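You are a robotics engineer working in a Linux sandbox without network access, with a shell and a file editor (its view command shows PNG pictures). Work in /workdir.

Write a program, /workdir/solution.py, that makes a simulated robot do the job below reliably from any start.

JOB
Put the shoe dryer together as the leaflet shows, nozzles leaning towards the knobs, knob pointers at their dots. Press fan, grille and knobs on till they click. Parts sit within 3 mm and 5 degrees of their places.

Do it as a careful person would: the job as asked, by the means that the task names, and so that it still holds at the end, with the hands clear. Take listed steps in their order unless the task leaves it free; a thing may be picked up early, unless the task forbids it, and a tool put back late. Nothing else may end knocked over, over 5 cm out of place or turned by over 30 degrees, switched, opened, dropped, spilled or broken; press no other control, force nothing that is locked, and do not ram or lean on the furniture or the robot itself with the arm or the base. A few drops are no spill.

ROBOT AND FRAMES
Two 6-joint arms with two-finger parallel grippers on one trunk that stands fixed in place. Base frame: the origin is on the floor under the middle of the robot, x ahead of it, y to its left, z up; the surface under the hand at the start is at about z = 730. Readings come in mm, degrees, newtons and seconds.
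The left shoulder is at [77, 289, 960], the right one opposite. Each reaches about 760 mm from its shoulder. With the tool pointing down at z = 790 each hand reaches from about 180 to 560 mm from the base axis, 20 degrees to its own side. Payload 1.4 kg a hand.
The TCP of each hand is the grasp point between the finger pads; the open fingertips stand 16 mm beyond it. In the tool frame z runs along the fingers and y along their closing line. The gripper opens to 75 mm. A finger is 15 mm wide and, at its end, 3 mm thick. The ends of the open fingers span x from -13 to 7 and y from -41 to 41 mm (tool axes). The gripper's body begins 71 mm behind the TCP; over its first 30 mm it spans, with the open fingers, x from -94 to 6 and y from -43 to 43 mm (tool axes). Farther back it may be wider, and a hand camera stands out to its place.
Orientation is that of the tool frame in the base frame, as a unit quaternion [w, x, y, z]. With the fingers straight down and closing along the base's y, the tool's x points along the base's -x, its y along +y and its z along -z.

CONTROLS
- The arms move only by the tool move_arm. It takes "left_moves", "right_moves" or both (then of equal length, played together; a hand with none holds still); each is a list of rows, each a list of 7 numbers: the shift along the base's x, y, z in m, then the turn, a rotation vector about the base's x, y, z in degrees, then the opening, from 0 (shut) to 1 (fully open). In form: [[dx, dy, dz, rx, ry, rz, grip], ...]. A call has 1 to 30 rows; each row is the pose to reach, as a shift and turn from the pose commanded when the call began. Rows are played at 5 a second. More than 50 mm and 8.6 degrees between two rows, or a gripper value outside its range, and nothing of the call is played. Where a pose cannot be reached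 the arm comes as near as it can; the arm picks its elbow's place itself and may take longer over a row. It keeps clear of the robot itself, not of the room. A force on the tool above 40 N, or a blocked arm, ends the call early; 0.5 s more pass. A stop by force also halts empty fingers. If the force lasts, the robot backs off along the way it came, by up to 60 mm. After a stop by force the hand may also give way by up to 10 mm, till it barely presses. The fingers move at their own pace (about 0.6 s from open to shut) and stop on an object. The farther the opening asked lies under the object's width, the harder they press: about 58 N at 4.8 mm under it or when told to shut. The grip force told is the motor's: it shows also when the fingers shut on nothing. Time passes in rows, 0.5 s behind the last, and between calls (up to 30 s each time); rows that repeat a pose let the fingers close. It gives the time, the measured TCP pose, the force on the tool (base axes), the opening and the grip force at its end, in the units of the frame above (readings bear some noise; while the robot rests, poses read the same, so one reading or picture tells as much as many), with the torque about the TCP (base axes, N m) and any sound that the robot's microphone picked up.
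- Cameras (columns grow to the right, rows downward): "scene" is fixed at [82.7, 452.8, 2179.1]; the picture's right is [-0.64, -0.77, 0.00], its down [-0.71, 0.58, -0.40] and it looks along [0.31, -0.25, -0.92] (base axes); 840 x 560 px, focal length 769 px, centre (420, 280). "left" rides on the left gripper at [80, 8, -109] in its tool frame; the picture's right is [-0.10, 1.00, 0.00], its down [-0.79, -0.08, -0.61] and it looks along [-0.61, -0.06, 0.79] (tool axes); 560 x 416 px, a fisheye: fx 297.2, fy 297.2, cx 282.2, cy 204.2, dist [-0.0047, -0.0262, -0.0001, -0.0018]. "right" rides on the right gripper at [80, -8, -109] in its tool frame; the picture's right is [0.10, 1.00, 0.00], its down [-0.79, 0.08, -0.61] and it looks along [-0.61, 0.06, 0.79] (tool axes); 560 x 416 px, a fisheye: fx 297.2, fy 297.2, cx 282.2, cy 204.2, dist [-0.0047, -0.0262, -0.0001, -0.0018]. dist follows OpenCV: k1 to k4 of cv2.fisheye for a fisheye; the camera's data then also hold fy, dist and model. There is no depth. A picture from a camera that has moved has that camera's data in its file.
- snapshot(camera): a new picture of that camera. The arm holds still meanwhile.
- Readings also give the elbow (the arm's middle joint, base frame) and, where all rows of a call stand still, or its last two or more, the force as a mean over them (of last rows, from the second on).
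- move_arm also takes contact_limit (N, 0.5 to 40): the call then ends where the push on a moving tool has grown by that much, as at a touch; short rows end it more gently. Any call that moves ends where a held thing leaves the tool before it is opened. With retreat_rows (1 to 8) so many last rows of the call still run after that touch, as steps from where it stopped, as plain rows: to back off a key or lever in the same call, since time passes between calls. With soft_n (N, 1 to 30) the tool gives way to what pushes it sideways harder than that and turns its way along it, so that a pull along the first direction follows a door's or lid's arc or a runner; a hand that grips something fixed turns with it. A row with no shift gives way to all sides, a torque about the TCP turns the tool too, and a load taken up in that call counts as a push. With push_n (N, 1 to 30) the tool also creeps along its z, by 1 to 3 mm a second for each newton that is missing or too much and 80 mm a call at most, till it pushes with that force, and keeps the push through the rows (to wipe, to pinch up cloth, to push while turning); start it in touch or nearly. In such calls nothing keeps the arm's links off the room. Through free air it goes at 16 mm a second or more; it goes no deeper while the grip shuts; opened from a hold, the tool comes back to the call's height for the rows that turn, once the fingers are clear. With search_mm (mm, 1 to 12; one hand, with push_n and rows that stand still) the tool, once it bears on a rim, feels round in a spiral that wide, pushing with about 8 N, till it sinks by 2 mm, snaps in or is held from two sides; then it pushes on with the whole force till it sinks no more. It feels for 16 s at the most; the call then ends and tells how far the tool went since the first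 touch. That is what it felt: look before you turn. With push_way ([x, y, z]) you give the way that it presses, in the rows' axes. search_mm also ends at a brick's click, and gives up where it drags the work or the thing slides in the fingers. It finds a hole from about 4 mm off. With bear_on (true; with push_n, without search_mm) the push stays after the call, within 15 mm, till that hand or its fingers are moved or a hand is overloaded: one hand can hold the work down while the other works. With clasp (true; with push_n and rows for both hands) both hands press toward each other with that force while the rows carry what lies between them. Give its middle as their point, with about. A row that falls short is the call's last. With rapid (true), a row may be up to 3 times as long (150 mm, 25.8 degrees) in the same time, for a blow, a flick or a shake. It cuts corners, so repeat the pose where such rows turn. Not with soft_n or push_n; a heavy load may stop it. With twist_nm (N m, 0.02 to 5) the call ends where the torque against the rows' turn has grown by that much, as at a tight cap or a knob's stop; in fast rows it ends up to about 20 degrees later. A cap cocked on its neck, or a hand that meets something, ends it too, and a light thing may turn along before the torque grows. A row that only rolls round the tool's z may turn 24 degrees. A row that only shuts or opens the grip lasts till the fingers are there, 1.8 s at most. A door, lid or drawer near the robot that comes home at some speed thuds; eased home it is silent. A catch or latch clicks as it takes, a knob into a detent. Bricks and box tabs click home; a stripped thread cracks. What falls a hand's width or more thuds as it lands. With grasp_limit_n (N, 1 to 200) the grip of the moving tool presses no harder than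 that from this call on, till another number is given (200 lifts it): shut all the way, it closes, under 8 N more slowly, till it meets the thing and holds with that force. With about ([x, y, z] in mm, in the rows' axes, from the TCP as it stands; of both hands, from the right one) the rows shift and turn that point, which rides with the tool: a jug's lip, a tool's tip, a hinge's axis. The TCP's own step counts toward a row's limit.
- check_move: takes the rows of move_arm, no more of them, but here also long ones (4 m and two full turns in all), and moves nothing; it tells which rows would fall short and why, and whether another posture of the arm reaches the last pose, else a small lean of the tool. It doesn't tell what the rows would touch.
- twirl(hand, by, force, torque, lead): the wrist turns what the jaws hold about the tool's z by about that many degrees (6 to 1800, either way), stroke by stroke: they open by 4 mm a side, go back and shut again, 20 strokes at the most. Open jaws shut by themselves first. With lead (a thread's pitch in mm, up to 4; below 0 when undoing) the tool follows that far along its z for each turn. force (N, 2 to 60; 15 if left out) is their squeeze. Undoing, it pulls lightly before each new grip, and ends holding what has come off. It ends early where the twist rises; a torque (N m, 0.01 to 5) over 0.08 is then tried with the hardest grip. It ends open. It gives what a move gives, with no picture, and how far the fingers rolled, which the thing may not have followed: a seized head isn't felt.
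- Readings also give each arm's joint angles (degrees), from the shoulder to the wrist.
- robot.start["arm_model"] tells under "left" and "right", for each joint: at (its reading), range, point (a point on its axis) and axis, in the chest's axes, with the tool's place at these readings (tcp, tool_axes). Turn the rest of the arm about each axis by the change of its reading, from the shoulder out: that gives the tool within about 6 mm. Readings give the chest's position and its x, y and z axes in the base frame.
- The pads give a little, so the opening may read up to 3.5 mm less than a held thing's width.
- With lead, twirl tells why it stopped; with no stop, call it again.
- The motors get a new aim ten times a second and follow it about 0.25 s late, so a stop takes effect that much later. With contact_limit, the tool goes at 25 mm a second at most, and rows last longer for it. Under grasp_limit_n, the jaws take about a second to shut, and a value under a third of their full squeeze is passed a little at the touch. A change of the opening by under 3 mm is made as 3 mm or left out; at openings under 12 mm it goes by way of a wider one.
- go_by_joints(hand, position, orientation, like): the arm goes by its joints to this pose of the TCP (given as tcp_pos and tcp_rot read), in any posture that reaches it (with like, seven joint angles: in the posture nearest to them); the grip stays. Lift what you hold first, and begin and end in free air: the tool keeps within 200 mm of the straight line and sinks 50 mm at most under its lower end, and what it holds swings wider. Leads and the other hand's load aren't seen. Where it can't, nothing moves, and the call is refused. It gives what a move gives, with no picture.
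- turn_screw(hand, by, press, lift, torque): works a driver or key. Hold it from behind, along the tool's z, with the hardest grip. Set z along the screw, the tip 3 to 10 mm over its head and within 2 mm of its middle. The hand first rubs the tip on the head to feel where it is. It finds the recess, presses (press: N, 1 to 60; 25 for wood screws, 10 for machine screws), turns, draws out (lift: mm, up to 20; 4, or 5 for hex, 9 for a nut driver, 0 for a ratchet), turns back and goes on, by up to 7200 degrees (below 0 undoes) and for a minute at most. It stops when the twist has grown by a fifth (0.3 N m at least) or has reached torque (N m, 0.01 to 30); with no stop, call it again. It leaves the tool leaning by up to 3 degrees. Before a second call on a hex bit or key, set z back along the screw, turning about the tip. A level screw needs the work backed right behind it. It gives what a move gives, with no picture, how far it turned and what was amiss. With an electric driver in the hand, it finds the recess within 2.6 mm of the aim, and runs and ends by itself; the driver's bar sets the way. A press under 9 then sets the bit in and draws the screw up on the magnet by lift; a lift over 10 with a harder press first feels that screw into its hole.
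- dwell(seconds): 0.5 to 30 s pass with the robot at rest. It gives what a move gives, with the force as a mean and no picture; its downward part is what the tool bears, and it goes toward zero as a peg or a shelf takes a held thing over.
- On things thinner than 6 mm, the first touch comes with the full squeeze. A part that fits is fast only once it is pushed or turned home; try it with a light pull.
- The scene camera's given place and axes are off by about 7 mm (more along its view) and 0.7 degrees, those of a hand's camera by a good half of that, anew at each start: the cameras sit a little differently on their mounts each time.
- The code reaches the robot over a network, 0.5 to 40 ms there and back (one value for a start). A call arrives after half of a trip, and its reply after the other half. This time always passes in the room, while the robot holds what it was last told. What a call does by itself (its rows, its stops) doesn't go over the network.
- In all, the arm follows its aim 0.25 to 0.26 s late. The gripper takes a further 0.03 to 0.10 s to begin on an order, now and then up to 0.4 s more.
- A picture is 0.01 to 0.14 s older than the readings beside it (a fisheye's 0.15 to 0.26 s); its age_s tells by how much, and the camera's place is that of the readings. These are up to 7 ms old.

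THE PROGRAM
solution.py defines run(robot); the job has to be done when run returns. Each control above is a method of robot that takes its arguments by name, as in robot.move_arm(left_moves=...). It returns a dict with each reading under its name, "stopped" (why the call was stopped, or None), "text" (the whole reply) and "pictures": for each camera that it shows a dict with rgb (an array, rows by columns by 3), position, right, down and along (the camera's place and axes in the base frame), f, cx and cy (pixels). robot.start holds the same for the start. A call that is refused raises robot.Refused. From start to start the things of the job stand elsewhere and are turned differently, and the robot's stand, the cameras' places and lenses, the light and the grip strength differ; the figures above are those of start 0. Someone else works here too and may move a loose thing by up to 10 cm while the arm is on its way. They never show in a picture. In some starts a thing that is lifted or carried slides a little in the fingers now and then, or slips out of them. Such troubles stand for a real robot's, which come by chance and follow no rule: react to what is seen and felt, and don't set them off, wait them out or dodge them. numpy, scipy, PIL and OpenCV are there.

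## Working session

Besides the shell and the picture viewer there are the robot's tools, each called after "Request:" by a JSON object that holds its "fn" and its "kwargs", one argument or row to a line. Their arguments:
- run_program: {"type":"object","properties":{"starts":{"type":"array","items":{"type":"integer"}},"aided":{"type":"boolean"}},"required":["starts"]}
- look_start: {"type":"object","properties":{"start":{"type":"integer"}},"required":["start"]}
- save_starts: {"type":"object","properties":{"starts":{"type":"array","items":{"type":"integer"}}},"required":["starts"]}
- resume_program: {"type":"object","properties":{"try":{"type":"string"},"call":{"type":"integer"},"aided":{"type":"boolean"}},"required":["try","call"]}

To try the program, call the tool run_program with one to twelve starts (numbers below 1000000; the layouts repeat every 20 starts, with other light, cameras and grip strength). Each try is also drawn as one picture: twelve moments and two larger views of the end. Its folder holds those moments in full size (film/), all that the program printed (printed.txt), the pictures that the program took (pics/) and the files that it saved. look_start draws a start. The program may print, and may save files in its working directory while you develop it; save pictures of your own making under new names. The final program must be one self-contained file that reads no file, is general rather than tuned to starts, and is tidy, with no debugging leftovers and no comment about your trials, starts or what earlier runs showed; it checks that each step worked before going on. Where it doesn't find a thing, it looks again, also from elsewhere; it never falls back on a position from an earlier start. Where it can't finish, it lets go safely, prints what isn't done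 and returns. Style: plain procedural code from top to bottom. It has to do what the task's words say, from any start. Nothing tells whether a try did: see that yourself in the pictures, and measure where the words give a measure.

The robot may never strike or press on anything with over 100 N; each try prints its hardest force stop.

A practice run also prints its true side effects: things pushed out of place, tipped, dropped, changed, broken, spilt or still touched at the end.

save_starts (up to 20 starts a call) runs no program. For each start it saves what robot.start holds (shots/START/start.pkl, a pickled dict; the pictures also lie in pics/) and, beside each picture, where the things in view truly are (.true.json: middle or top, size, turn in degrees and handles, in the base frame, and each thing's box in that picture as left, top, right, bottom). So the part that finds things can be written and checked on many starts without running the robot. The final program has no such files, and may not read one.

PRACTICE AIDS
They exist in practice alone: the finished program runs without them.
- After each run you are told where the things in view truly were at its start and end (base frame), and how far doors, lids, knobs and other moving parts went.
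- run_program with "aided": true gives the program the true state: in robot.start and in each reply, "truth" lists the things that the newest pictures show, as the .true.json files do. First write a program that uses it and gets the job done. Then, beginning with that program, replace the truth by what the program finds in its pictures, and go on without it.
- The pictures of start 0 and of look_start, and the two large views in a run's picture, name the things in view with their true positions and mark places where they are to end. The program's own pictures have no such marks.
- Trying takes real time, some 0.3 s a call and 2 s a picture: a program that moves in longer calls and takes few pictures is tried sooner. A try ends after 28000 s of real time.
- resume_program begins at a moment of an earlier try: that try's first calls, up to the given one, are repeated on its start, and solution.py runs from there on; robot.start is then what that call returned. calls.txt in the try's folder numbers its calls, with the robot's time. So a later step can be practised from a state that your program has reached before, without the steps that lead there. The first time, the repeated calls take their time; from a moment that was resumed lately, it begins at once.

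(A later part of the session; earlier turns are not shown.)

View /workdir/tmp/v.png

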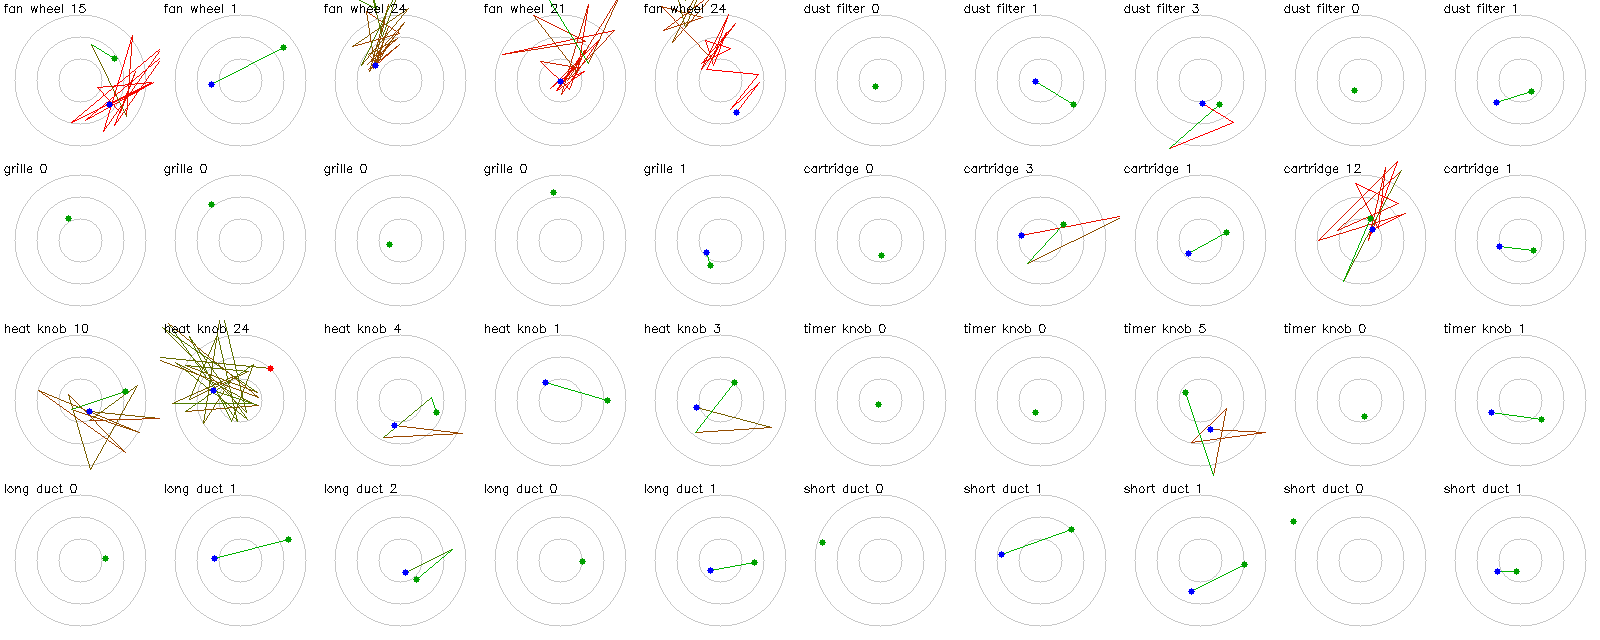

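```bash
cd /workdir; ls; wc -l src/*; cat src/m1_geometry.py src/m2_camera.py src/m3_kit.py
```

```text
__pycache__
ba.py
ba1.py
ba2.py
cal6.py
dev.py
dyn1.py
exp_peck.py
exp_search.py
geo1.py
kin1.py
kin2.py
kin3.py
lib0.py
mont.py
pics
rec.py
runs
shape1.py
shape2.py
shape3.py
shots
sil.py
solution.py
src
start0
survey_run.py
t1.py
t10.py
t11.py
t12.py
t13.py
t14.py
t15.py
t16.py
t17.py
t18.py
t19.py
t2.py
t20.py
t21.py
t22.py
t23.py
t24.py
t25.py
t26.py
t3.py
t4.py
t5.py
t6.py
t7.py
t8.py
t9.py
tmp
tv.py
   99 src/m1_geometry.py
   91 src/m2_camera.py
  101 src/m3_kit.py
  209 src/m4_arm.py
  119 src/m5_shapes.py
  209 src/m6_travel.py
  318 src/m7_seeing.py
  266 src/m8_planning.py
  117 src/m9_handling.py
 1529 total
"""Put the shoe dryer together with two arms and their hand cameras.

Lengths are in mm, angles in degrees, poses are 4 x 4 matrices. All work is done in the kit frame:
its origin is the middle of the top of the dryer's base, x points away from the knobs, z up.
"""
import re

import cv2
import numpy as np
from scipy.ndimage import gaussian_filter, uniform_filter1d
from scipy.optimize import least_squares
from scipy.spatial.transform import Rotation

inv = np.linalg.inv
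norm = np.linalg.norm
X, Y, Z = 0, 1, 2
UP = np.array([0, 0, 1.0])


# ---------------------------------------------------------------- geometry

def rot(axis, degrees):
    angle = np.radians(degrees)
    i, j = (axis + 1) % 3, (axis + 2) % 3
    pose = np.zeros(np.shape(angle) + (4, 4)) + np.eye(4)
    pose[..., i, i] = pose[..., j, j] = np.cos(angle)
    pose[..., j, i], pose[..., i, j] = np.sin(angle), -np.sin(angle)
    return pose


def shift(x=0.0, y=0.0, z=0.0):
    pose = np.zeros(np.broadcast(x, y, z).shape + (4, 4)) + np.eye(4)
    pose[..., X, 3], pose[..., Y, 3], pose[..., Z, 3] = x, y, z
    return pose


def frame(axes, origin):
    pose = np.eye(4)
    pose[:3, :3], pose[:3, 3] = axes, origin
    return pose


def unit(vectors):
    return vectors / (norm(vectors, axis=-1, keepdims=True) + 1e-12)


def carry(pose, points):
    """Points given in a frame, expressed in the frame's parent."""
    return np.asarray(points) @ np.swapaxes(pose[..., :3, :3], -1, -2) + (
        pose[:3, 3] if pose.ndim == 2 else pose[..., None, :3, 3])


def nudge(pose, step):
    """The pose shifted by step[:3] and turned about its own origin by step[3:], in the parent's axes."""
    turn = cv2.Rodrigues(np.radians(np.asarray(step[3:], float)))[0]
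    return frame(turn @ pose[:3, :3], pose[:3, 3] + step[:3])


def gap(start, end):
    """The step that nudges start into end; either may be a stack of poses."""
    turn = Rotation.from_matrix(end[..., :3, :3] @ np.swapaxes(start[..., :3, :3], -1, -2))
    return np.concatenate([end[..., :3, 3] - start[..., :3, 3], np.degrees(turn.as_rotvec())], -1)


def angle_between(a, b):
    return np.degrees(np.arccos(np.clip(np.sum(unit(a) * unit(b), -1), -1, 1)))


def solid(x, y, half_x, half_y, bottom, top, corner=0.0):
    """An upright prism with rounded corners: (pose of its middle, half sizes, corner radius)."""
    return shift(x, y, (bottom + top) / 2), np.array([half_x, half_y, (top - bottom) / 2]), corner


def moved(pose, solids):
    return [(pose @ middle, half, corner) for middle, half, corner in solids]


def distance_to(body, points):
    """Signed distance of points from one solid."""
    middle, half, corner = body
    beyond = np.abs((points - middle[:3, 3]) @ middle[:3, :3]) - half + [corner, corner, 0]
    x, y, z = beyond[..., X], beyond[..., Y], beyond[..., Z]
    flat = np.hypot(np.maximum(x, 0), np.maximum(y, 0)) + np.minimum(np.maximum(x, y), 0) - corner
    return np.hypot(np.maximum(flat, 0), np.maximum(z, 0)) + np.minimum(np.maximum(flat, z), 0)


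def hidden(eye, points, solids, grow=0.0):
    """Which points lie behind one of the solids, seen from the eye."""
    if not solids or not len(points):
        return np.zeros(len(points), bool)
    into = inv(np.array([body[0] for body in solids]))
    half = np.array([body[1] - [0.2 * body[2], 0.2 * body[2], 0] for body in solids])[:, None] + grow
    start = carry(into, [eye])
    way = carry(into, points) - start + 1e-9
    low, high = (-half - start) / way, (half - start) / way
    enter, leave = np.minimum(low, high).max(-1), np.maximum(low, high).min(-1)
    return ((enter < leave) & (enter < 1) & (leave > 0)).any(0)


# ---------------------------------------------------------------- cameras

FINGER_Z = np.array([16, 0, -20, -40, -53.5, -68])
FINGER_FRONT = np.array([5.9, 6.3, 7.2, 7.4, 8.2, 5.0])
FINGER_BACK = np.array([-5.7, -19.6, -37.3, -56.4, -93, -88])
FINGER_INNER = np.array([0.1, 0.1, 1.3, 2.6, 2.0, 2.0])
FINGER_OUTER = np.array([3, 5, 10.3, 19, 23.8, 24])


def project(view, points):
    """Pixels of kit-frame points in a fisheye picture."""
    local = (points - view['pose'][:3, 3]) @ view['pose'][:3, :3]
    off_axis = np.hypot(local[..., X], local[..., Y]) + 1e-9
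    angle = np.arctan2(off_axis, local[..., Z])
    k, square = view['dist'], np.minimum(angle, 1.3) ** 2
    scale = angle * (1 + square * (k[0] + square * (k[1] + square * (k[2] + square * k[3])))) / off_axis
    return view['centre'] + view['focal'] * local[..., :2] * scale[..., None]


def sample(image, pixels):
    """Interpolated values of an image at pixels of any shape."""
    flat = pixels.reshape(-1, 2).astype(np.float32)
    width = min(max(len(flat), 1), 4096)
    grid = np.resize(flat, (-(-max(len(flat), 1) // width), width, 2))
    values = cv2.remap(image, grid, None, cv2.INTER_LINEAR)
    return values.reshape((-1,) + image.shape[2:])[:len(flat)].reshape(pixels.shape[:-1] + image.shape[2:])


def fill_hull(image, pixels, value=1):
    hull = cv2.convexHull(np.round(np.clip(pixels, -2000, 2000) * 8).astype(np.int32))
    cv2.fillConvexPoly(image, hull, value, shift=3)


def open_area(view, tool, width):
    """An image that is 1 where the picture shows the room, and 0 on the gripper and at the lens's rim."""
    height, columns = view['rgb'].shape[:2]
    covered = np.zeros((height, columns), np.uint8)
    for side in (1, -1):
        corners = np.array([[[x[k], side * (width / 2 + y[k]), FINGER_Z[k]] for x in (FINGER_FRONT, FINGER_BACK)
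                             for y in (FINGER_INNER, FINGER_OUTER)] for k in range(len(FINGER_Z))])
        for k in range(len(corners) - 1):
            fill_hull(covered, project(view, carry(tool, corners[k:k + 2].reshape(-1, 3))))
    plate = [[x, y, z] for x in (-94, -40, 8) for y in (-50, -25, 0, 25, 50) for z in (-53, -84)]
    fill_hull(covered, project(view, carry(tool, plate)))
    covered[int(0.84 * height):] = 1
    covered = cv2.dilate(covered, np.ones((9, 9), np.uint8))
    rows, cols = np.indices(covered.shape)
    covered[np.hypot(cols - view['centre'][0], rows - view['centre'][1]) > 0.98 * view['focal'][0]] = 1
    covered[:3], covered[:, :3], covered[:, -3:] = 1, 1, 1
    return (1 - covered).astype(np.float32)


def edge_geometry(view, points, tangents):
    """Pixels of edge points, the edge's normals in the picture, and the pixel shift along them per mm."""
    pixels = project(view, points)
    slopes = (project(view, points[:, None] + 0.1 * np.eye(3)) - pixels[:, None]) / 0.1
    along = unit(np.einsum('ni,nij->nj', tangents, slopes))
    normals = np.stack([-along[:, 1], along[:, 0]], 1)
    return pixels, normals, np.einsum('nij,nj->ni', slopes, normals)


def best_peak(strength, offsets, preference):
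    """Sub-pixel place and height of the preferred local maximum in each row of strength."""
    before, middle, after = strength[:, :-2], strength[:, 1:-1], strength[:, 2:]
    merit = middle * preference[..., 1:-1] * ((middle >= before) & (middle > after))
    pick = np.arange(len(merit)), merit.argmax(1)
    bend = np.minimum(before[pick] - 2 * middle[pick] + after[pick], -1e-6)
    fine = np.clip((before[pick] - after[pick]) / (2 * bend), -1, 1) * (offsets[1] - offsets[0])
    return offsets[1:-1][pick[1]] + fine, merit[pick]


def motion_rows(points, slopes, pivot):
    """How each edge point's pixel offset changes with a nudge about the pivot."""
    return np.hstack([slopes, np.radians(np.cross(points - pivot, slopes))])


def robust_step(rows, offsets, scale, prior, prior_step):
    """The nudge that best explains the offsets, pulled towards prior_step; also its information matrix."""
    step = np.zeros(6)
    for _ in range(4):
        weights = 1 / (1 + ((offsets - rows @ step) / scale) ** 2) / scale ** 2
        information = (rows.T * weights) @ rows / 6
        step = np.linalg.solve(information + prior, (rows.T * weights) @ offsets / 6 + prior @ prior_step)
    return step, information


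def spread(mm, degrees):
    """Information matrix of a pose known to so many mm and degrees."""
    return np.diag(1 / np.concatenate([np.broadcast_to(mm, 3), np.broadcast_to(degrees, 3)]) ** 2)


# ---------------------------------------------------------------- the base and its board

TABLE, BOARD = -69.0, -58.0
BASE_HALF = (85, 140)
WELL_X, WELL_RADIUS = 21, 38.7
SOCKETS = [(x, y) for x in (49, -49) for y in (98, -98)]
SLOTS = [(17, 58), (17, -58)]
SHAFTS = {'heat knob': (-57, 32), 'timer knob': (-57, -32)}
HOLDERS = [(x, y) for x in (-6, 79) for y in (195, 270, 345)] + [(x, y) for x in (-6, 89) for y in (-215, -340)]
HOLDER_TOP, HOLDER_OUTER, HOLDER_INNER = -38, (21.3, 25.3), (11.65, 15.66)
CRADLES = [(-106, 280.5), (-106, 345.7)]
CRADLE_TOP, CRADLE_OUTER, CRADLE_INNER = -46, (26.2, 14.5), (18.8, 6.6)
BOARD_MIDDLE, BOARD_HALF = (-35, 0), (160, 390)


def rectangle_edge(middle, half, z, count, brighter_outside):
    """Rows of (point, tangent) along a rectangle; the picture gets brighter to the tangent's right."""
    rows = []
    for way in np.array([[1, 0], [0, 1], [-1, 0], [0, -1]]):
        along = np.array([-way[1], way[0]])
        for t in (np.arange(count) + 0.5) / count * 2 - 1:
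            x, y = middle + way * half + along * t * (np.array(half) - 3.5)
            rows.append([x, y, z, *(along if brighter_outside else -along), 0])
    return rows


def circle_edge(middle, radius, count, brighter_outside):
    sense = 1 if brighter_outside else -1
    return [[middle[0] + radius * np.cos(t), middle[1] + radius * np.sin(t), 0, -sense * np.sin(t), sense * np.cos(t), 0]
            for t in np.arange(count) * 2 * np.pi / count]


def kit_edges():
    rows = circle_edge((WELL_X, 0), WELL_RADIUS, 32, True) + rectangle_edge(BOARD_MIDDLE, BOARD_HALF, BOARD - 1, 24, False)
    for socket in SOCKETS:
        rows += rectangle_edge(socket, (11.15, 15.15), 0, 4, True)
    for slot in SLOTS:
        rows += rectangle_edge(slot, (18.2, 6.2), 0, 4, True)
    for x, y in SHAFTS.values():
        rows += circle_edge((x, y), 14.35, 16, False) + circle_edge((x, y), 16.5, 16, True)
        rows += circle_edge((x + 21, y), 2.3, 4, True)
    for places, top, outer, inner in ((HOLDERS, HOLDER_TOP, HOLDER_OUTER, HOLDER_INNER),
                                      (CRADLES, CRADLE_TOP, CRADLE_OUTER, CRADLE_INNER)):
        for place in places:
            rows += rectangle_edge(place, outer, top, 3, False) + rectangle_edge(place, inner, top, 3, True)
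    return np.array(rows)


KIT_EDGES = kit_edges()
BASE = solid(0, 0, *BASE_HALF, BOARD, 0, 20)
GROUND = [solid(0, 0, 2000, 2000, TABLE - 300, TABLE), solid(*BOARD_MIDDLE, *BOARD_HALF, TABLE, BOARD)]
FIXTURES = ([BASE] + [solid(*at, *HOLDER_OUTER, BOARD, HOLDER_TOP) for at in HOLDERS]
            + [solid(*at, *CRADLE_OUTER, BOARD, CRADLE_TOP) for at in CRADLES])


def find_base(view):
    """Camera pose from matching the pattern of the base's top in the picture, and the match's quality."""
    cell, size = 2.0, 170
    x, y = (np.indices((2 * size + 1, 2 * size + 1)) - size) * cell
    pixels = project(view, np.stack([x, y, 0 * x], -1))
    seen = sample(view['open'], pixels) > 0.99
    top = sample(view['rgb'].min(2), pixels)
    top = np.where(seen, top, np.percentile(top[seen], 75)).astype(np.float32)
    holes = [solid(*at, 11, 15, -9, 9) for at in SOCKETS] + [solid(*at, 18, 6, -9, 9) for at in SLOTS]
    holes.append(solid(WELL_X, 0, WELL_RADIUS, WELL_RADIUS, -9, 9, WELL_RADIUS))
    x, y = (np.indices((105, 161)) - np.array([52, 80])[:, None, None]) * cell
    best = -1, view['pose']
    for yaw in range(-12, 13, 3):
        for scale in (0.88, 0.94, 1, 1.06, 1.12):
            points = carry(rot(Z, -yaw), np.stack([x, y, 0 * x - 1], -1)) / scale
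            pattern = (distance_to(BASE, points) < 0) & np.all([distance_to(hole, points) > 0 for hole in holes], 0)
            _, score, _, (column, row) = cv2.minMaxLoc(
                cv2.matchTemplate(top, pattern.astype(np.float32), cv2.TM_CCOEFF_NORMED))
            if score > best[0]:
                pose = rot(Z, -yaw) @ shift(-(row + 52 - size) * cell, -(column + 80 - size) * cell) @ view['pose']
                pose[:3, 3] /= scale
                best = score, pose
    return best[1], best[0]


def fit_camera(view, reaches, screens):
    """Move the view's pose until the kit's edges fall on the picture's; gives information and edges matched."""
    start, prior = view['pose'], spread(15, 4)
    edges = KIT_EDGES[~hidden(start[:3, 3], KIT_EDGES[:, :3], screens, 2)]
    edges = edges[(edges[:, Z] == 0) | ~hidden(start[:3, 3], edges[:, :3], [BASE], 2)]
    for reach in reaches:
        pixels, normals, slopes = edge_geometry(view, edges[:, :3], edges[:, 3:])
        offsets = np.arange(-reach - 1.25, reach + 1.3, 0.5)
        colours = sample(view['rgb'], pixels[:, None] + offsets[:, None] * normals[:, None])
        profile = np.where(edges[:, Z, None] == 0, colours.min(2), colours[..., 0])
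        offsets = (offsets[3:] + offsets[:-3]) / 2
        found, strength = best_peak(profile[:, 3:] - profile[:, :-3], offsets, np.exp(-0.5 * (offsets / reach) ** 2))
        in_view = sample(view['open'], pixels) > 0.99
        use = in_view & (strength > 7)
        rows = -motion_rows(edges[use, :3], slopes[use], view['pose'][:3, 3])
        step, information = robust_step(rows, found[use], reach / 4, prior, gap(view['pose'], start))
        view['pose'] = nudge(view['pose'], step)
    matched = int(np.sum(np.abs(found[use] - rows @ step) < 0.5))
    return information, matched, matched / max(in_view.sum(), 1)
```

```bash
cd /workdir; cat src/m4_arm.py src/m6_travel.py
```

```text
# ---------------------------------------------------------------- the arms

SIDES = {'left': 1, 'right': -1}
JOINT_LOW = np.array([-148, -88, 34, -88, -88, -118.0])
JOINT_HIGH = np.array([148, 118, 175, 88, 88, 118.0])
COLUMN = (60, 300, 960)
SHOULDER, UPPER_ARM, FOREARM, ELBOW_BEND, WRIST = 20, 264, 252.24, 13.76, 74
TCP = np.array([44, 0, 166.3])
FULL_OPENING = 75
DOWN = rot(Y, 180)
CALIBRATION_SPREAD = np.array([200, 200, 10, 0.5, 0.5, 3] + [3.0] * 6 + [3.0] * 3 + [0.35] * 3)
MODEL_ERROR = inv(spread(0.6, 0.13))
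STIFFNESS = np.radians([80, 80, 80, 10, 10, 10])
SLACK = np.array([0.2, 0.45, 0.5, 0.4, 0.2, 0.3])


def links(side, joints):
    """Poses of the elbow, the wrist's two joints and the TCP in the robot's frame."""
    a = np.moveaxis(np.asarray(joints, float), -1, 0)
    elbow = (shift(COLUMN[X], side * COLUMN[Y], COLUMN[Z]) @ rot(Z, a[0]) @ shift(x=SHOULDER)
             @ rot(Y, a[1]) @ shift(z=UPPER_ARM))
    wrist = elbow @ rot(Y, a[2] - ELBOW_BEND) @ shift(z=FOREARM)
    hand = wrist @ rot(Y, a[3] + ELBOW_BEND) @ shift(z=WRIST)
    return elbow, wrist, hand, hand @ rot(X, a[4]) @ rot(Z, a[5]) @ shift(*TCP)


def tool_pose(arm, joints):
    """Where the tool truly is in the kit frame when the joints read so."""
    return arm['root'] @ links(arm['side'], joints + arm['offsets'])[-1]


def solve_joints(side, poses):
    """Joint angles for tool poses in the robot's frame; NaN where the arm is too short."""
    hand = poses[..., :3, 3] - poses[..., :3, :3] @ TCP - np.multiply(COLUMN, [1, side, 1])
    yaw = np.degrees(np.arctan2(hand[..., Y], hand[..., X]))
    local = rot(Z, -yaw) @ poses
    pitch = np.arctan2(local[..., X, Z], local[..., Z, Z]) % (2 * np.pi)
    swing = -np.degrees(np.arcsin(np.clip(local[..., Y, Z], -1, 1)))
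    roll = np.degrees(np.arctan2(local[..., Y, X], local[..., Y, Y]))
    out = np.hypot(hand[..., X], hand[..., Y]) - SHOULDER - WRIST * np.sin(pitch)
    up = hand[..., Z] - WRIST * np.cos(pitch)
    cosine = (out ** 2 + up ** 2 - UPPER_ARM ** 2 - FOREARM ** 2) / (2 * UPPER_ARM * FOREARM)
    bend = np.arccos(np.where(np.abs(cosine) < 1, cosine, np.nan))
    lift = np.degrees(np.arctan2(out, up) - np.arctan2(FOREARM * np.sin(bend), UPPER_ARM + FOREARM * np.cos(bend)))
    elbow = np.degrees(bend) + ELBOW_BEND
    return np.stack([yaw, lift, elbow, np.degrees(pitch) - lift - elbow, swing, roll], -1)


def joints_for(arm, poses):
    """The joint readings that put the tool at these kit-frame poses."""
    return solve_joints(arm['side'], inv(arm['root']) @ poses) - arm['offsets']


def joint_room(arm, poses):
    """Degrees left to the nearest limit, for the joints as read and as they truly stand; -99 out of reach."""
    both = np.stack([joints_for(arm, poses), solve_joints(arm['side'], inv(arm['stand']) @ poses)])
    return np.nan_to_num(np.minimum(both - JOINT_LOW, JOINT_HIGH - both).min((0, -1)), nan=-99)


def note_readings(world, reply):
    """Keep the readings; the joint angles are worked out from the tool's pose, which is read more finely."""
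    for arm in world['arms']:
        hand, side = arm['name'], arm['side']
        q = reply[hand + '_joint angles']
        w, x, y, z = reply[hand + '_tcp_rot']
        coarse = np.array([-side * q[0], q[1], q[3], q[4], -side * (q[5] - 90), -side * q[6]])
        fine = solve_joints(side, frame(Rotation.from_quat([x, y, z, w]).as_matrix(), reply[hand + '_tcp_pos']))
        arm['joints'] = fine if np.abs(fine - coarse).max() < 2 else coarse
        arm['width'] = reply[hand + '_gripper_width']
        arm['force'] = np.array(reply.get(hand + '_mean force', reply[hand + '_ft_force']))
    return reply


def tool_now(arm):
    """The tool's pose, put right by what the arm's last picture showed."""
    return arm['drift'] @ tool_pose(arm, arm['joints'])


def joints_near(arm, poses):
    """As joints_for, for poses close to where the arm's last picture was taken."""
    return joints_for(arm, inv(arm['drift']) @ poses)


def camera_pose(picture):
    axes = np.transpose([picture['right'], picture['down'], picture['along']])
    return frame(Rotation.from_matrix(axes).as_matrix(), picture['position'])


def set_calibration(arm, values):
    arm['calibration'] = values
    arm['root'] = inv(nudge(arm['kit guess'], values[:6]))
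    arm['offsets'] = values[6:12]
    arm['mount'] = nudge(arm['given mount'], values[12:])
    usual = np.array([-15 * arm['side'], 40, 80, 55, 0, 0])
    read = arm['root'] @ links(arm['side'], usual)[-1]
    arm['stand'] = shift(*gap(read, tool_pose(arm, usual))[:3]) @ arm['root']


def new_world(robot):
    world = {'robot': robot, 'arms': [{'name': hand, 'side': side} for hand, side in SIDES.items()], 'parts': [],
             'unseen': [], 'leaflet': [], 'heard': [], 'random': np.random.default_rng(0)}
    note_readings(world, robot.start)
    for arm in world['arms']:
        arm['given mount'] = inv(links(arm['side'], arm['joints'])[-1]) @ camera_pose(robot.start['pictures'][arm['name']])
        arm['aim'] = arm['joints']
        arm['kit guess'] = shift(470, 0, 730 - TABLE)
        arm['opening'], arm['sightings'], arm['held'], arm['drift'] = FULL_OPENING, [], None, np.eye(4)
        set_calibration(arm, np.zeros(18))
    return world


def calibrate(arm):
    """Fit the arm's place, joint offsets and camera mount to the camera poses found from the kit's edges."""
    joints, seen, weights = (np.array(column) for column in zip(*arm['sightings'][-60:]))

    def misfit(values):
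        set_calibration(arm, values)
        errors = np.einsum('nij,nj->ni', weights, gap(tool_pose(arm, joints) @ arm['mount'], seen))
        errors /= (1 + np.sum(errors ** 2, 1, keepdims=True) / 25) ** 0.25
        return np.concatenate([errors.ravel(), values / CALIBRATION_SPREAD])

    set_calibration(arm, least_squares(misfit, arm['calibration'], x_scale=CALIBRATION_SPREAD, max_nfev=20).x)


def play(world, arm, joint_path, go_on=False, **options):
    """Send the arm through these joint readings, one row each. True if nothing stopped it.

    The rows count from where the arm stands, which cancels its sag; with go_on, from where it was last sent.
    """
    poses = links(arm['side'], np.vstack([arm['aim'] if go_on else arm['joints'], joint_path]))[-1]
    rows = [[*(step[:3] / 1000), *step[3:], arm['opening'] / FULL_OPENING] for step in gap(poses[0], poses[1:])]
    reply = note_readings(world, world['robot'].move_arm(**{arm['name'] + '_moves': np.round(rows, 6).tolist()}, **options))
    arm['aim'] = arm['joints'] if reply['stopped'] else joint_path[-1]
    world['heard'] += re.findall('heard: (.*)', reply['text'])
    return not reply['stopped'] and 'out of reach' not in reply['text']


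def follow(world, arm, waypoints, pace=1.0, **options):
    """Go through joint waypoints, easing in and out. True if nothing stopped the arm."""
    corners = np.vstack([arm['joints'], waypoints])
    fine = np.vstack([corners[:1]] + [np.linspace(a, b, 41)[1:] for a, b in zip(corners, corners[1:])])
    poses = links(arm['side'], fine)[-1]
    steps = gap(poses[:-1], poses[1:])
    effort = np.max([norm(steps[:, :3], axis=1) / 42, norm(steps[:, 3:], axis=1) / 7.5,
                     np.abs(np.diff(fine, axis=0)).max(1) / 9], 0)
    covered = np.concatenate([[0], np.cumsum(effort + 1e-9)]) / pace
    count = int(covered[-1] + 2)
    speeds = np.minimum(np.minimum(np.arange(count) + 1.0, np.arange(count, 0, -1.0) - 0.3), 2)
    marks = np.cumsum(speeds) / speeds.sum() * covered[-1]
    path = np.transpose([np.interp(marks, covered, fine[:, k]) for k in range(6)])
    path = np.vstack([path, path[-1], path[-1]])
    return all(play(world, arm, path[first:first + 30], first > 0, **options) for first in range(0, len(path), 30))


def settle(world, arm, pose, way=UP, within=0.5):
    """Bring the tool to rest at the pose from the side of way, so that each joint's friction acts alike each time."""
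    goal = joints_near(arm, pose)
    back = joints_near(arm, shift(*(6 * way)) @ pose) - goal
    back = np.copysign(np.maximum(np.abs(back), 2.5 * SLACK), back)
    for _ in range(4):
        if not play(world, arm, goal + np.outer([1, 1, 0.5, 0.15, 0], back)):
            return False
        error = gap(tool_now(arm), pose)
        if norm(np.cross(error[:3], way)) < within and abs(error[:3] @ way) < 2 * within and norm(error[3:]) < within:
            break
    return True


def leaning(arm, joints, force, point):
    """How far past these joint readings the arm is to be sent to put a force (N) on a kit-frame point."""
    tool = tool_pose(arm, joints)
    speeds = carry(tool_pose(arm, joints + 0.01 * np.eye(6)) @ inv(tool), [point])[:, 0] - point
    return speeds @ force / 1000 / np.radians(0.01) / STIFFNESS


def set_opening(world, arm, opening, **options):
    arm['opening'] = float(np.clip(opening, 0, FULL_OPENING))
    return play(world, arm, [arm['aim']] * 2, True, **options)


def take_view(world, arm):
    """A picture from the arm's camera, posed by the arm's calibration."""
    picture = world['robot'].snapshot(camera=arm['name'])['pictures'][arm['name']]
    joints = solve_joints(arm['side'], camera_pose(picture) @ inv(arm['given mount']))
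    joints = joints if np.abs(joints - arm['joints']).max() < 2 else arm['joints']
    tool = tool_pose(arm, joints)
    view = {'rgb': cv2.GaussianBlur(picture['rgb'].astype(np.float32), (0, 0), 0.6), 'pose': tool @ arm['mount'],
            'focal': np.array([picture['f'], picture['fy']]), 'centre': np.array([picture['cx'], picture['cy']]),
            'dist': picture['dist'], 'joints': joints}
    view['open'] = open_area(view, tool, arm['width'])
    return view


def anchor(arm, view, reaches, screens):
    """Fit the view to the kit's edges and, if they match, learn from it. True if they did."""
    expected = view['pose']
    information, matched, share = fit_camera(view, reaches, screens)
    if matched < 40 or share < 0.4:
        view['pose'] = expected
        return False
    weights = np.linalg.cholesky(inv(inv(information + spread(15, 4)) + MODEL_ERROR)).T
    arm['sightings'].append((view['joints'], view['pose'], weights))
    calibrate(arm)
    expected = tool_pose(arm, view['joints']) @ arm['mount']
    step = np.linalg.solve(information + inv(MODEL_ERROR), information @ gap(expected, view['pose']))
    view['pose'] = nudge(expected, step)
    return True


# ---------------------------------------------------------------- keeping clear and getting about

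HAND_SPHERES = np.array([[x, y, -70, 16] for x in (-81, -56, -31, -7) for y in (-31, -10, 10, 31)]
                        + [[-44, 0, -105, 34], [-44, 0, -135, 36], [-44, 0, -168, 55], [81, 0, -121, 29]]
                        + [[x, 0, -122, 19] for x in (0, 25, 50)], float)
LIFTS = (0, 8, 18, 32)
AIM = unit(np.array([-0.3, 0, 0.95]))


def gripper_spheres(opening):
    """Rows of (x, y, z, radius) that cover the gripper in its tool frame."""
    rows = []
    for z in (14.5, 9, 3, -4, -12, -21, -32, -45, -58):
        front, back, inner, outer = (np.interp(-z, -FINGER_Z, sizes)
                                     for sizes in (FINGER_FRONT, FINGER_BACK, FINGER_INNER, FINGER_OUTER))
        radius = (outer - inner) / 2
        for x in np.linspace(back + radius, front - radius, int((front - back) / (5 + radius)) + 2):
            rows += [[x, side * (opening / 2 + inner + radius), z, radius] for side in (1, -1)]
    return np.vstack([rows, HAND_SPHERES])


def sphere_clearance(poses, spheres, solids, enough=40):
    """Least room between the spheres, carried by each pose, and the solids."""
    middle = (spheres[:, :3].max(0) + spheres[:, :3].min(0)) / 2
    span = np.max(norm(spheres[:, :3] - middle, axis=1) + spheres[:, 3])
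    centres, hubs = carry(poses, spheres[:, :3]), carry(poses, [middle])[:, 0]
    room = np.full(len(poses), float(enough))
    for body in solids:
        near = np.flatnonzero(distance_to(body, hubs) - span < np.maximum(room, 0) - 1e9 * (room < -8))
        if len(near):
            room[near] = np.minimum(room[near], np.min(distance_to(body, centres[near]) - spheres[:, 3], 1))
    return room


def arm_clearance(arm, joints, spheres, solids, enough=40):
    """Least room of the gripper's spheres and the forearm, for each set of joint readings."""
    elbow, wrist, _, tool = (arm['root'] @ link for link in links(arm['side'], joints + arm['offsets']))
    forearm = np.array([[0, 0, -back, 50] for back in (0, 50, 100, 150)], float)
    return np.min([sphere_clearance(tool, spheres, solids, enough), sphere_clearance(wrist, forearm, solids, enough),
                   sphere_clearance(inv(elbow) @ tool, spheres, [solid(0, 0, 46, 46, -330, 0, 46)], enough)], 0)


def robot_shelf(arm):
    columns = [solid(COLUMN[X], side * COLUMN[Y], 60, 60, 860, 1010, 60) for side in (1, -1)]
    return moved(arm['stand'], [solid(0, 0, 178, 448, 783, 870)] + columns)


def parking(arm):
    return np.array([55.0 * arm['side'], -5, 105, 65, 0, 0])


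def loose_solids(world, without=()):
    """Solids of the leaflet and of the parts whose places are known."""
    solids = list(world['leaflet'])
    for part in world['parts']:
        if part['pose'] is not None and not any(part is other for other in without):
            solids += moved(part['pose'], SHAPES[part['kind']]['solids'])
    return solids


def parked_solids(arm):
    _, wrist, _, tool = (arm['root'] @ link for link in links(arm['side'], parking(arm) + arm['offsets']))
    return moved(wrist, [solid(0, 0, 55, 55, -300, 50)]) + moved(tool, [solid(8, 0, 108, 55, -220, 20)])


def obstacles(world, arm, without=()):
    others = [body for other in world['arms'] if other is not arm for body in parked_solids(other)]
    return GROUND + FIXTURES + robot_shelf(arm) + others + world['unseen'] + loose_solids(world, without)


def load_spheres(arm):
    """The gripper's spheres as it is now, with those of the part it holds."""
    spheres = gripper_spheres(arm['width'])
    if arm['held'] is None:
        return spheres
    load = SHAPES[arm['held']['kind']]['spheres']
    return np.vstack([spheres, np.column_stack([carry(arm['in hand'], load[:, :3]), load[:, 3]])])


def travel(world, arm, goal, margin=14):
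    """Take the arm to the goal joint readings along a free way. True if it got there."""
    solids, spheres, start = obstacles(world, arm, [arm['held']]), load_spheres(arm), arm['joints']
    ends = tool_pose(arm, np.array([start, goal]))[:, :3, 3]
    at_ends = arm_clearance(arm, np.array([start, goal]), spheres, solids)
    known = {}

    def is_free(a, b):
        key = a.tobytes() + b.tobytes()
        if key not in known:
            path = np.linspace(a, b, int(np.abs(b - a) @ [1, 1, 0.8, 0.5, 0.4, 0.3] / 1.2) + 2)
            away = norm(tool_pose(arm, path)[:, None, :3, 3] - ends, axis=2)
            needed = np.minimum(margin, np.min(at_ends - 1.5 + 0.12 * away, 1))
            known[key] = np.all(arm_clearance(arm, path, spheres, solids) > needed)
        return known[key]

    raised = [[end - [0, lift, 0, 0, 0, 0] for lift in LIFTS] for end in (start, goal)]
    routes = sorted(([start, a, b, goal] for a in raised[0] for b in raised[1]), key=lambda r: -r[1][1] - r[2][1])
    for wide in np.repeat([8, 16, 30], 40):
        a, b = (np.clip(end + world['random'].normal([0, -wide, 0, 0, 0, 0], wide), JOINT_LOW + 3, JOINT_HIGH - 3)
                for end in (start, goal))
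        routes.append([start, a, b, goal])
    for route in routes:
        if is_free(*route[:2]) and is_free(*route[2:]) and is_free(*route[1:3]):
            return follow(world, arm, route[1:], pace=1.0 if arm['held'] is None else 0.8)
    return False


def park(world, arm):
    """Get an arm out of the way, beside its shoulder."""
    return np.abs(arm['joints'] - parking(arm)).max() < 3 or travel(world, arm, parking(arm))


def use_arm(world, arm):
    for other in world['arms']:
        if other is not arm:
            park(world, other)


def viewpoints(world, arm, targets, distances, count):
    """Random free postures from which the arm's camera is aimed at one of the targets."""
    random = world['random']
    aimed = rot(Y, np.degrees(np.arctan2(-AIM[X], AIM[Z]))) @ shift(*-arm['mount'][:3, 3])
    poses = (shift(*targets[random.integers(len(targets), size=count)].T) @ rot(Z, random.uniform(0, 360, count))
             @ rot(Y, 180 - 58 * np.sqrt(random.random(count))) @ rot(Z, random.uniform(0, 360, count))
             @ shift(z=-random.uniform(*distances, count)) @ aimed)
    joints = joints_for(arm, poses[joint_room(arm, poses) > 8])
    joints = joints[(np.abs(joints[:, 0] - 10 * arm['side']) < 65) & (np.abs(joints[:, 4]) < 60)]
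    return joints[arm_clearance(arm, joints, load_spheres(arm), obstacles(world, arm)) > 20]


def choose_views(world, arms, points, distances, count, earlier=(), without=()):
    """Postures (arm, joints) that together show the points from near and from many sides."""
    choices = [(arm, joints) for arm in arms for joints in viewpoints(world, arm, points, distances, 2500)[:250]]
    if not choices:
        return []
    screens = FIXTURES + robot_shelf(arms[0]) + loose_solids(world, without)
    cameras = np.array([tool_pose(arm, joints) @ arm['mount'] for arm, joints in choices] + list(earlier))
    local = carry(inv(cameras), points)
    across, down = (np.degrees(np.arctan2(local[..., k], np.hypot(local[..., 1 - k], local[..., Z]))) for k in (X, Y))
    seen = (local[..., Z] > 0) & (np.hypot(across, 1.2 * down) < 47) & (down > -35) & (down < 0.6 * np.abs(across) - 9)
    for k, camera in enumerate(cameras):
        seen[k, seen[k]] = ~hidden(camera[:3, 3], points[seen[k]], screens)
    rays = cameras[:, None, :3, 3] - points
    worth = seen * np.minimum(distances[0] / norm(rays, axis=2), 1) * np.minimum(unit(rays)[..., Z] / 0.7, 1)
    novelty, need = np.full(seen.shape, 45.0), np.ones(len(points))
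    picked = list(range(len(choices), len(cameras)))
    for turn in range(len(earlier) + count):
        if turn == len(picked):
            gain = (worth * novelty * need).sum(1)[:len(choices)]
            effort = [np.abs(joints - arm['joints']).max() for arm, joints in choices]
            picked.append(int(np.argmax(gain / (1 + np.array(effort) / 900))))
        k = picked[turn]
        novelty = np.where(seen[k], np.minimum(novelty, angle_between(rays, rays[k])), novelty)
        need *= 1 - 0.5 * worth[k]
    return [choices[k] for k in dict.fromkeys(picked[len(earlier):])]


def in_short_order(choices):
    """The postures arm by arm, each followed by its nearest."""
    ordered, waiting = [], list(choices)
    while waiting:
        arm, joints = ordered[-1] if ordered else (waiting[0][0], waiting[0][0]['joints'])
        costs = [np.abs(j - joints).max() if a is arm else 999 + np.abs(j - a['joints']).max() for a, j in waiting]
        ordered.append(waiting.pop(int(np.argmin(costs))))
    return ordered


def look(world, arm):
    view = take_view(world, arm)
    if arm['held'] is not None:
        arm['held']['pose'] = tool_pose(arm, arm['joints']) @ arm['in hand']
    anchor(arm, view, (4, 2.5, 1.5), robot_shelf(arm) + loose_solids(world))
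    arm['drift'] = view['pose'] @ inv(tool_pose(arm, view['joints']) @ arm['mount'])
    if 'tint' in arm:
        label_hues(view, arm['tint'], world['leaflet'])
    return view


def look_from(world, choices):
    views = []
    for arm, joints in in_short_order(choices):
        use_arm(world, arm)
        if travel(world, arm, joints):
            views.append(look(world, arm))
    return views


def find_kit(world, arm):
    """Calibrate an arm against the base from a ring of postures above it. True if the base was found."""
    use_arm(world, arm)
    for x, y in ((0, 0), (0, 130), (0, -130), (110, 0), (-110, 0)):
        pose = shift(x - 70, y, 175) @ rot(Y, -15) @ DOWN
        if joint_room(arm, pose) > 5 and follow(world, arm, [joints_for(arm, pose)]):
            view = take_view(world, arm)
            view['pose'], quality = find_base(view)
            if quality > 0.45 and anchor(arm, view, (8, 5, 3, 2, 1.5), []):
                break
    else:
        return False
    points = np.array([[x, y, 0.0] for x in (-60, 0, 60) for y in (-100, 0, 100)])
    for _, joints in in_short_order(choose_views(world, [arm], points, (230, 300), 6, [view['pose']])):
        if travel(world, arm, joints, margin=30):
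            view = take_view(world, arm)
            pose, quality = find_base(view)
            view['pose'] = pose if quality > 0.45 else view['pose']
            anchor(arm, view, (8, 5, 3, 2, 1.5), [])
    return len(arm['sightings']) >= 4
```

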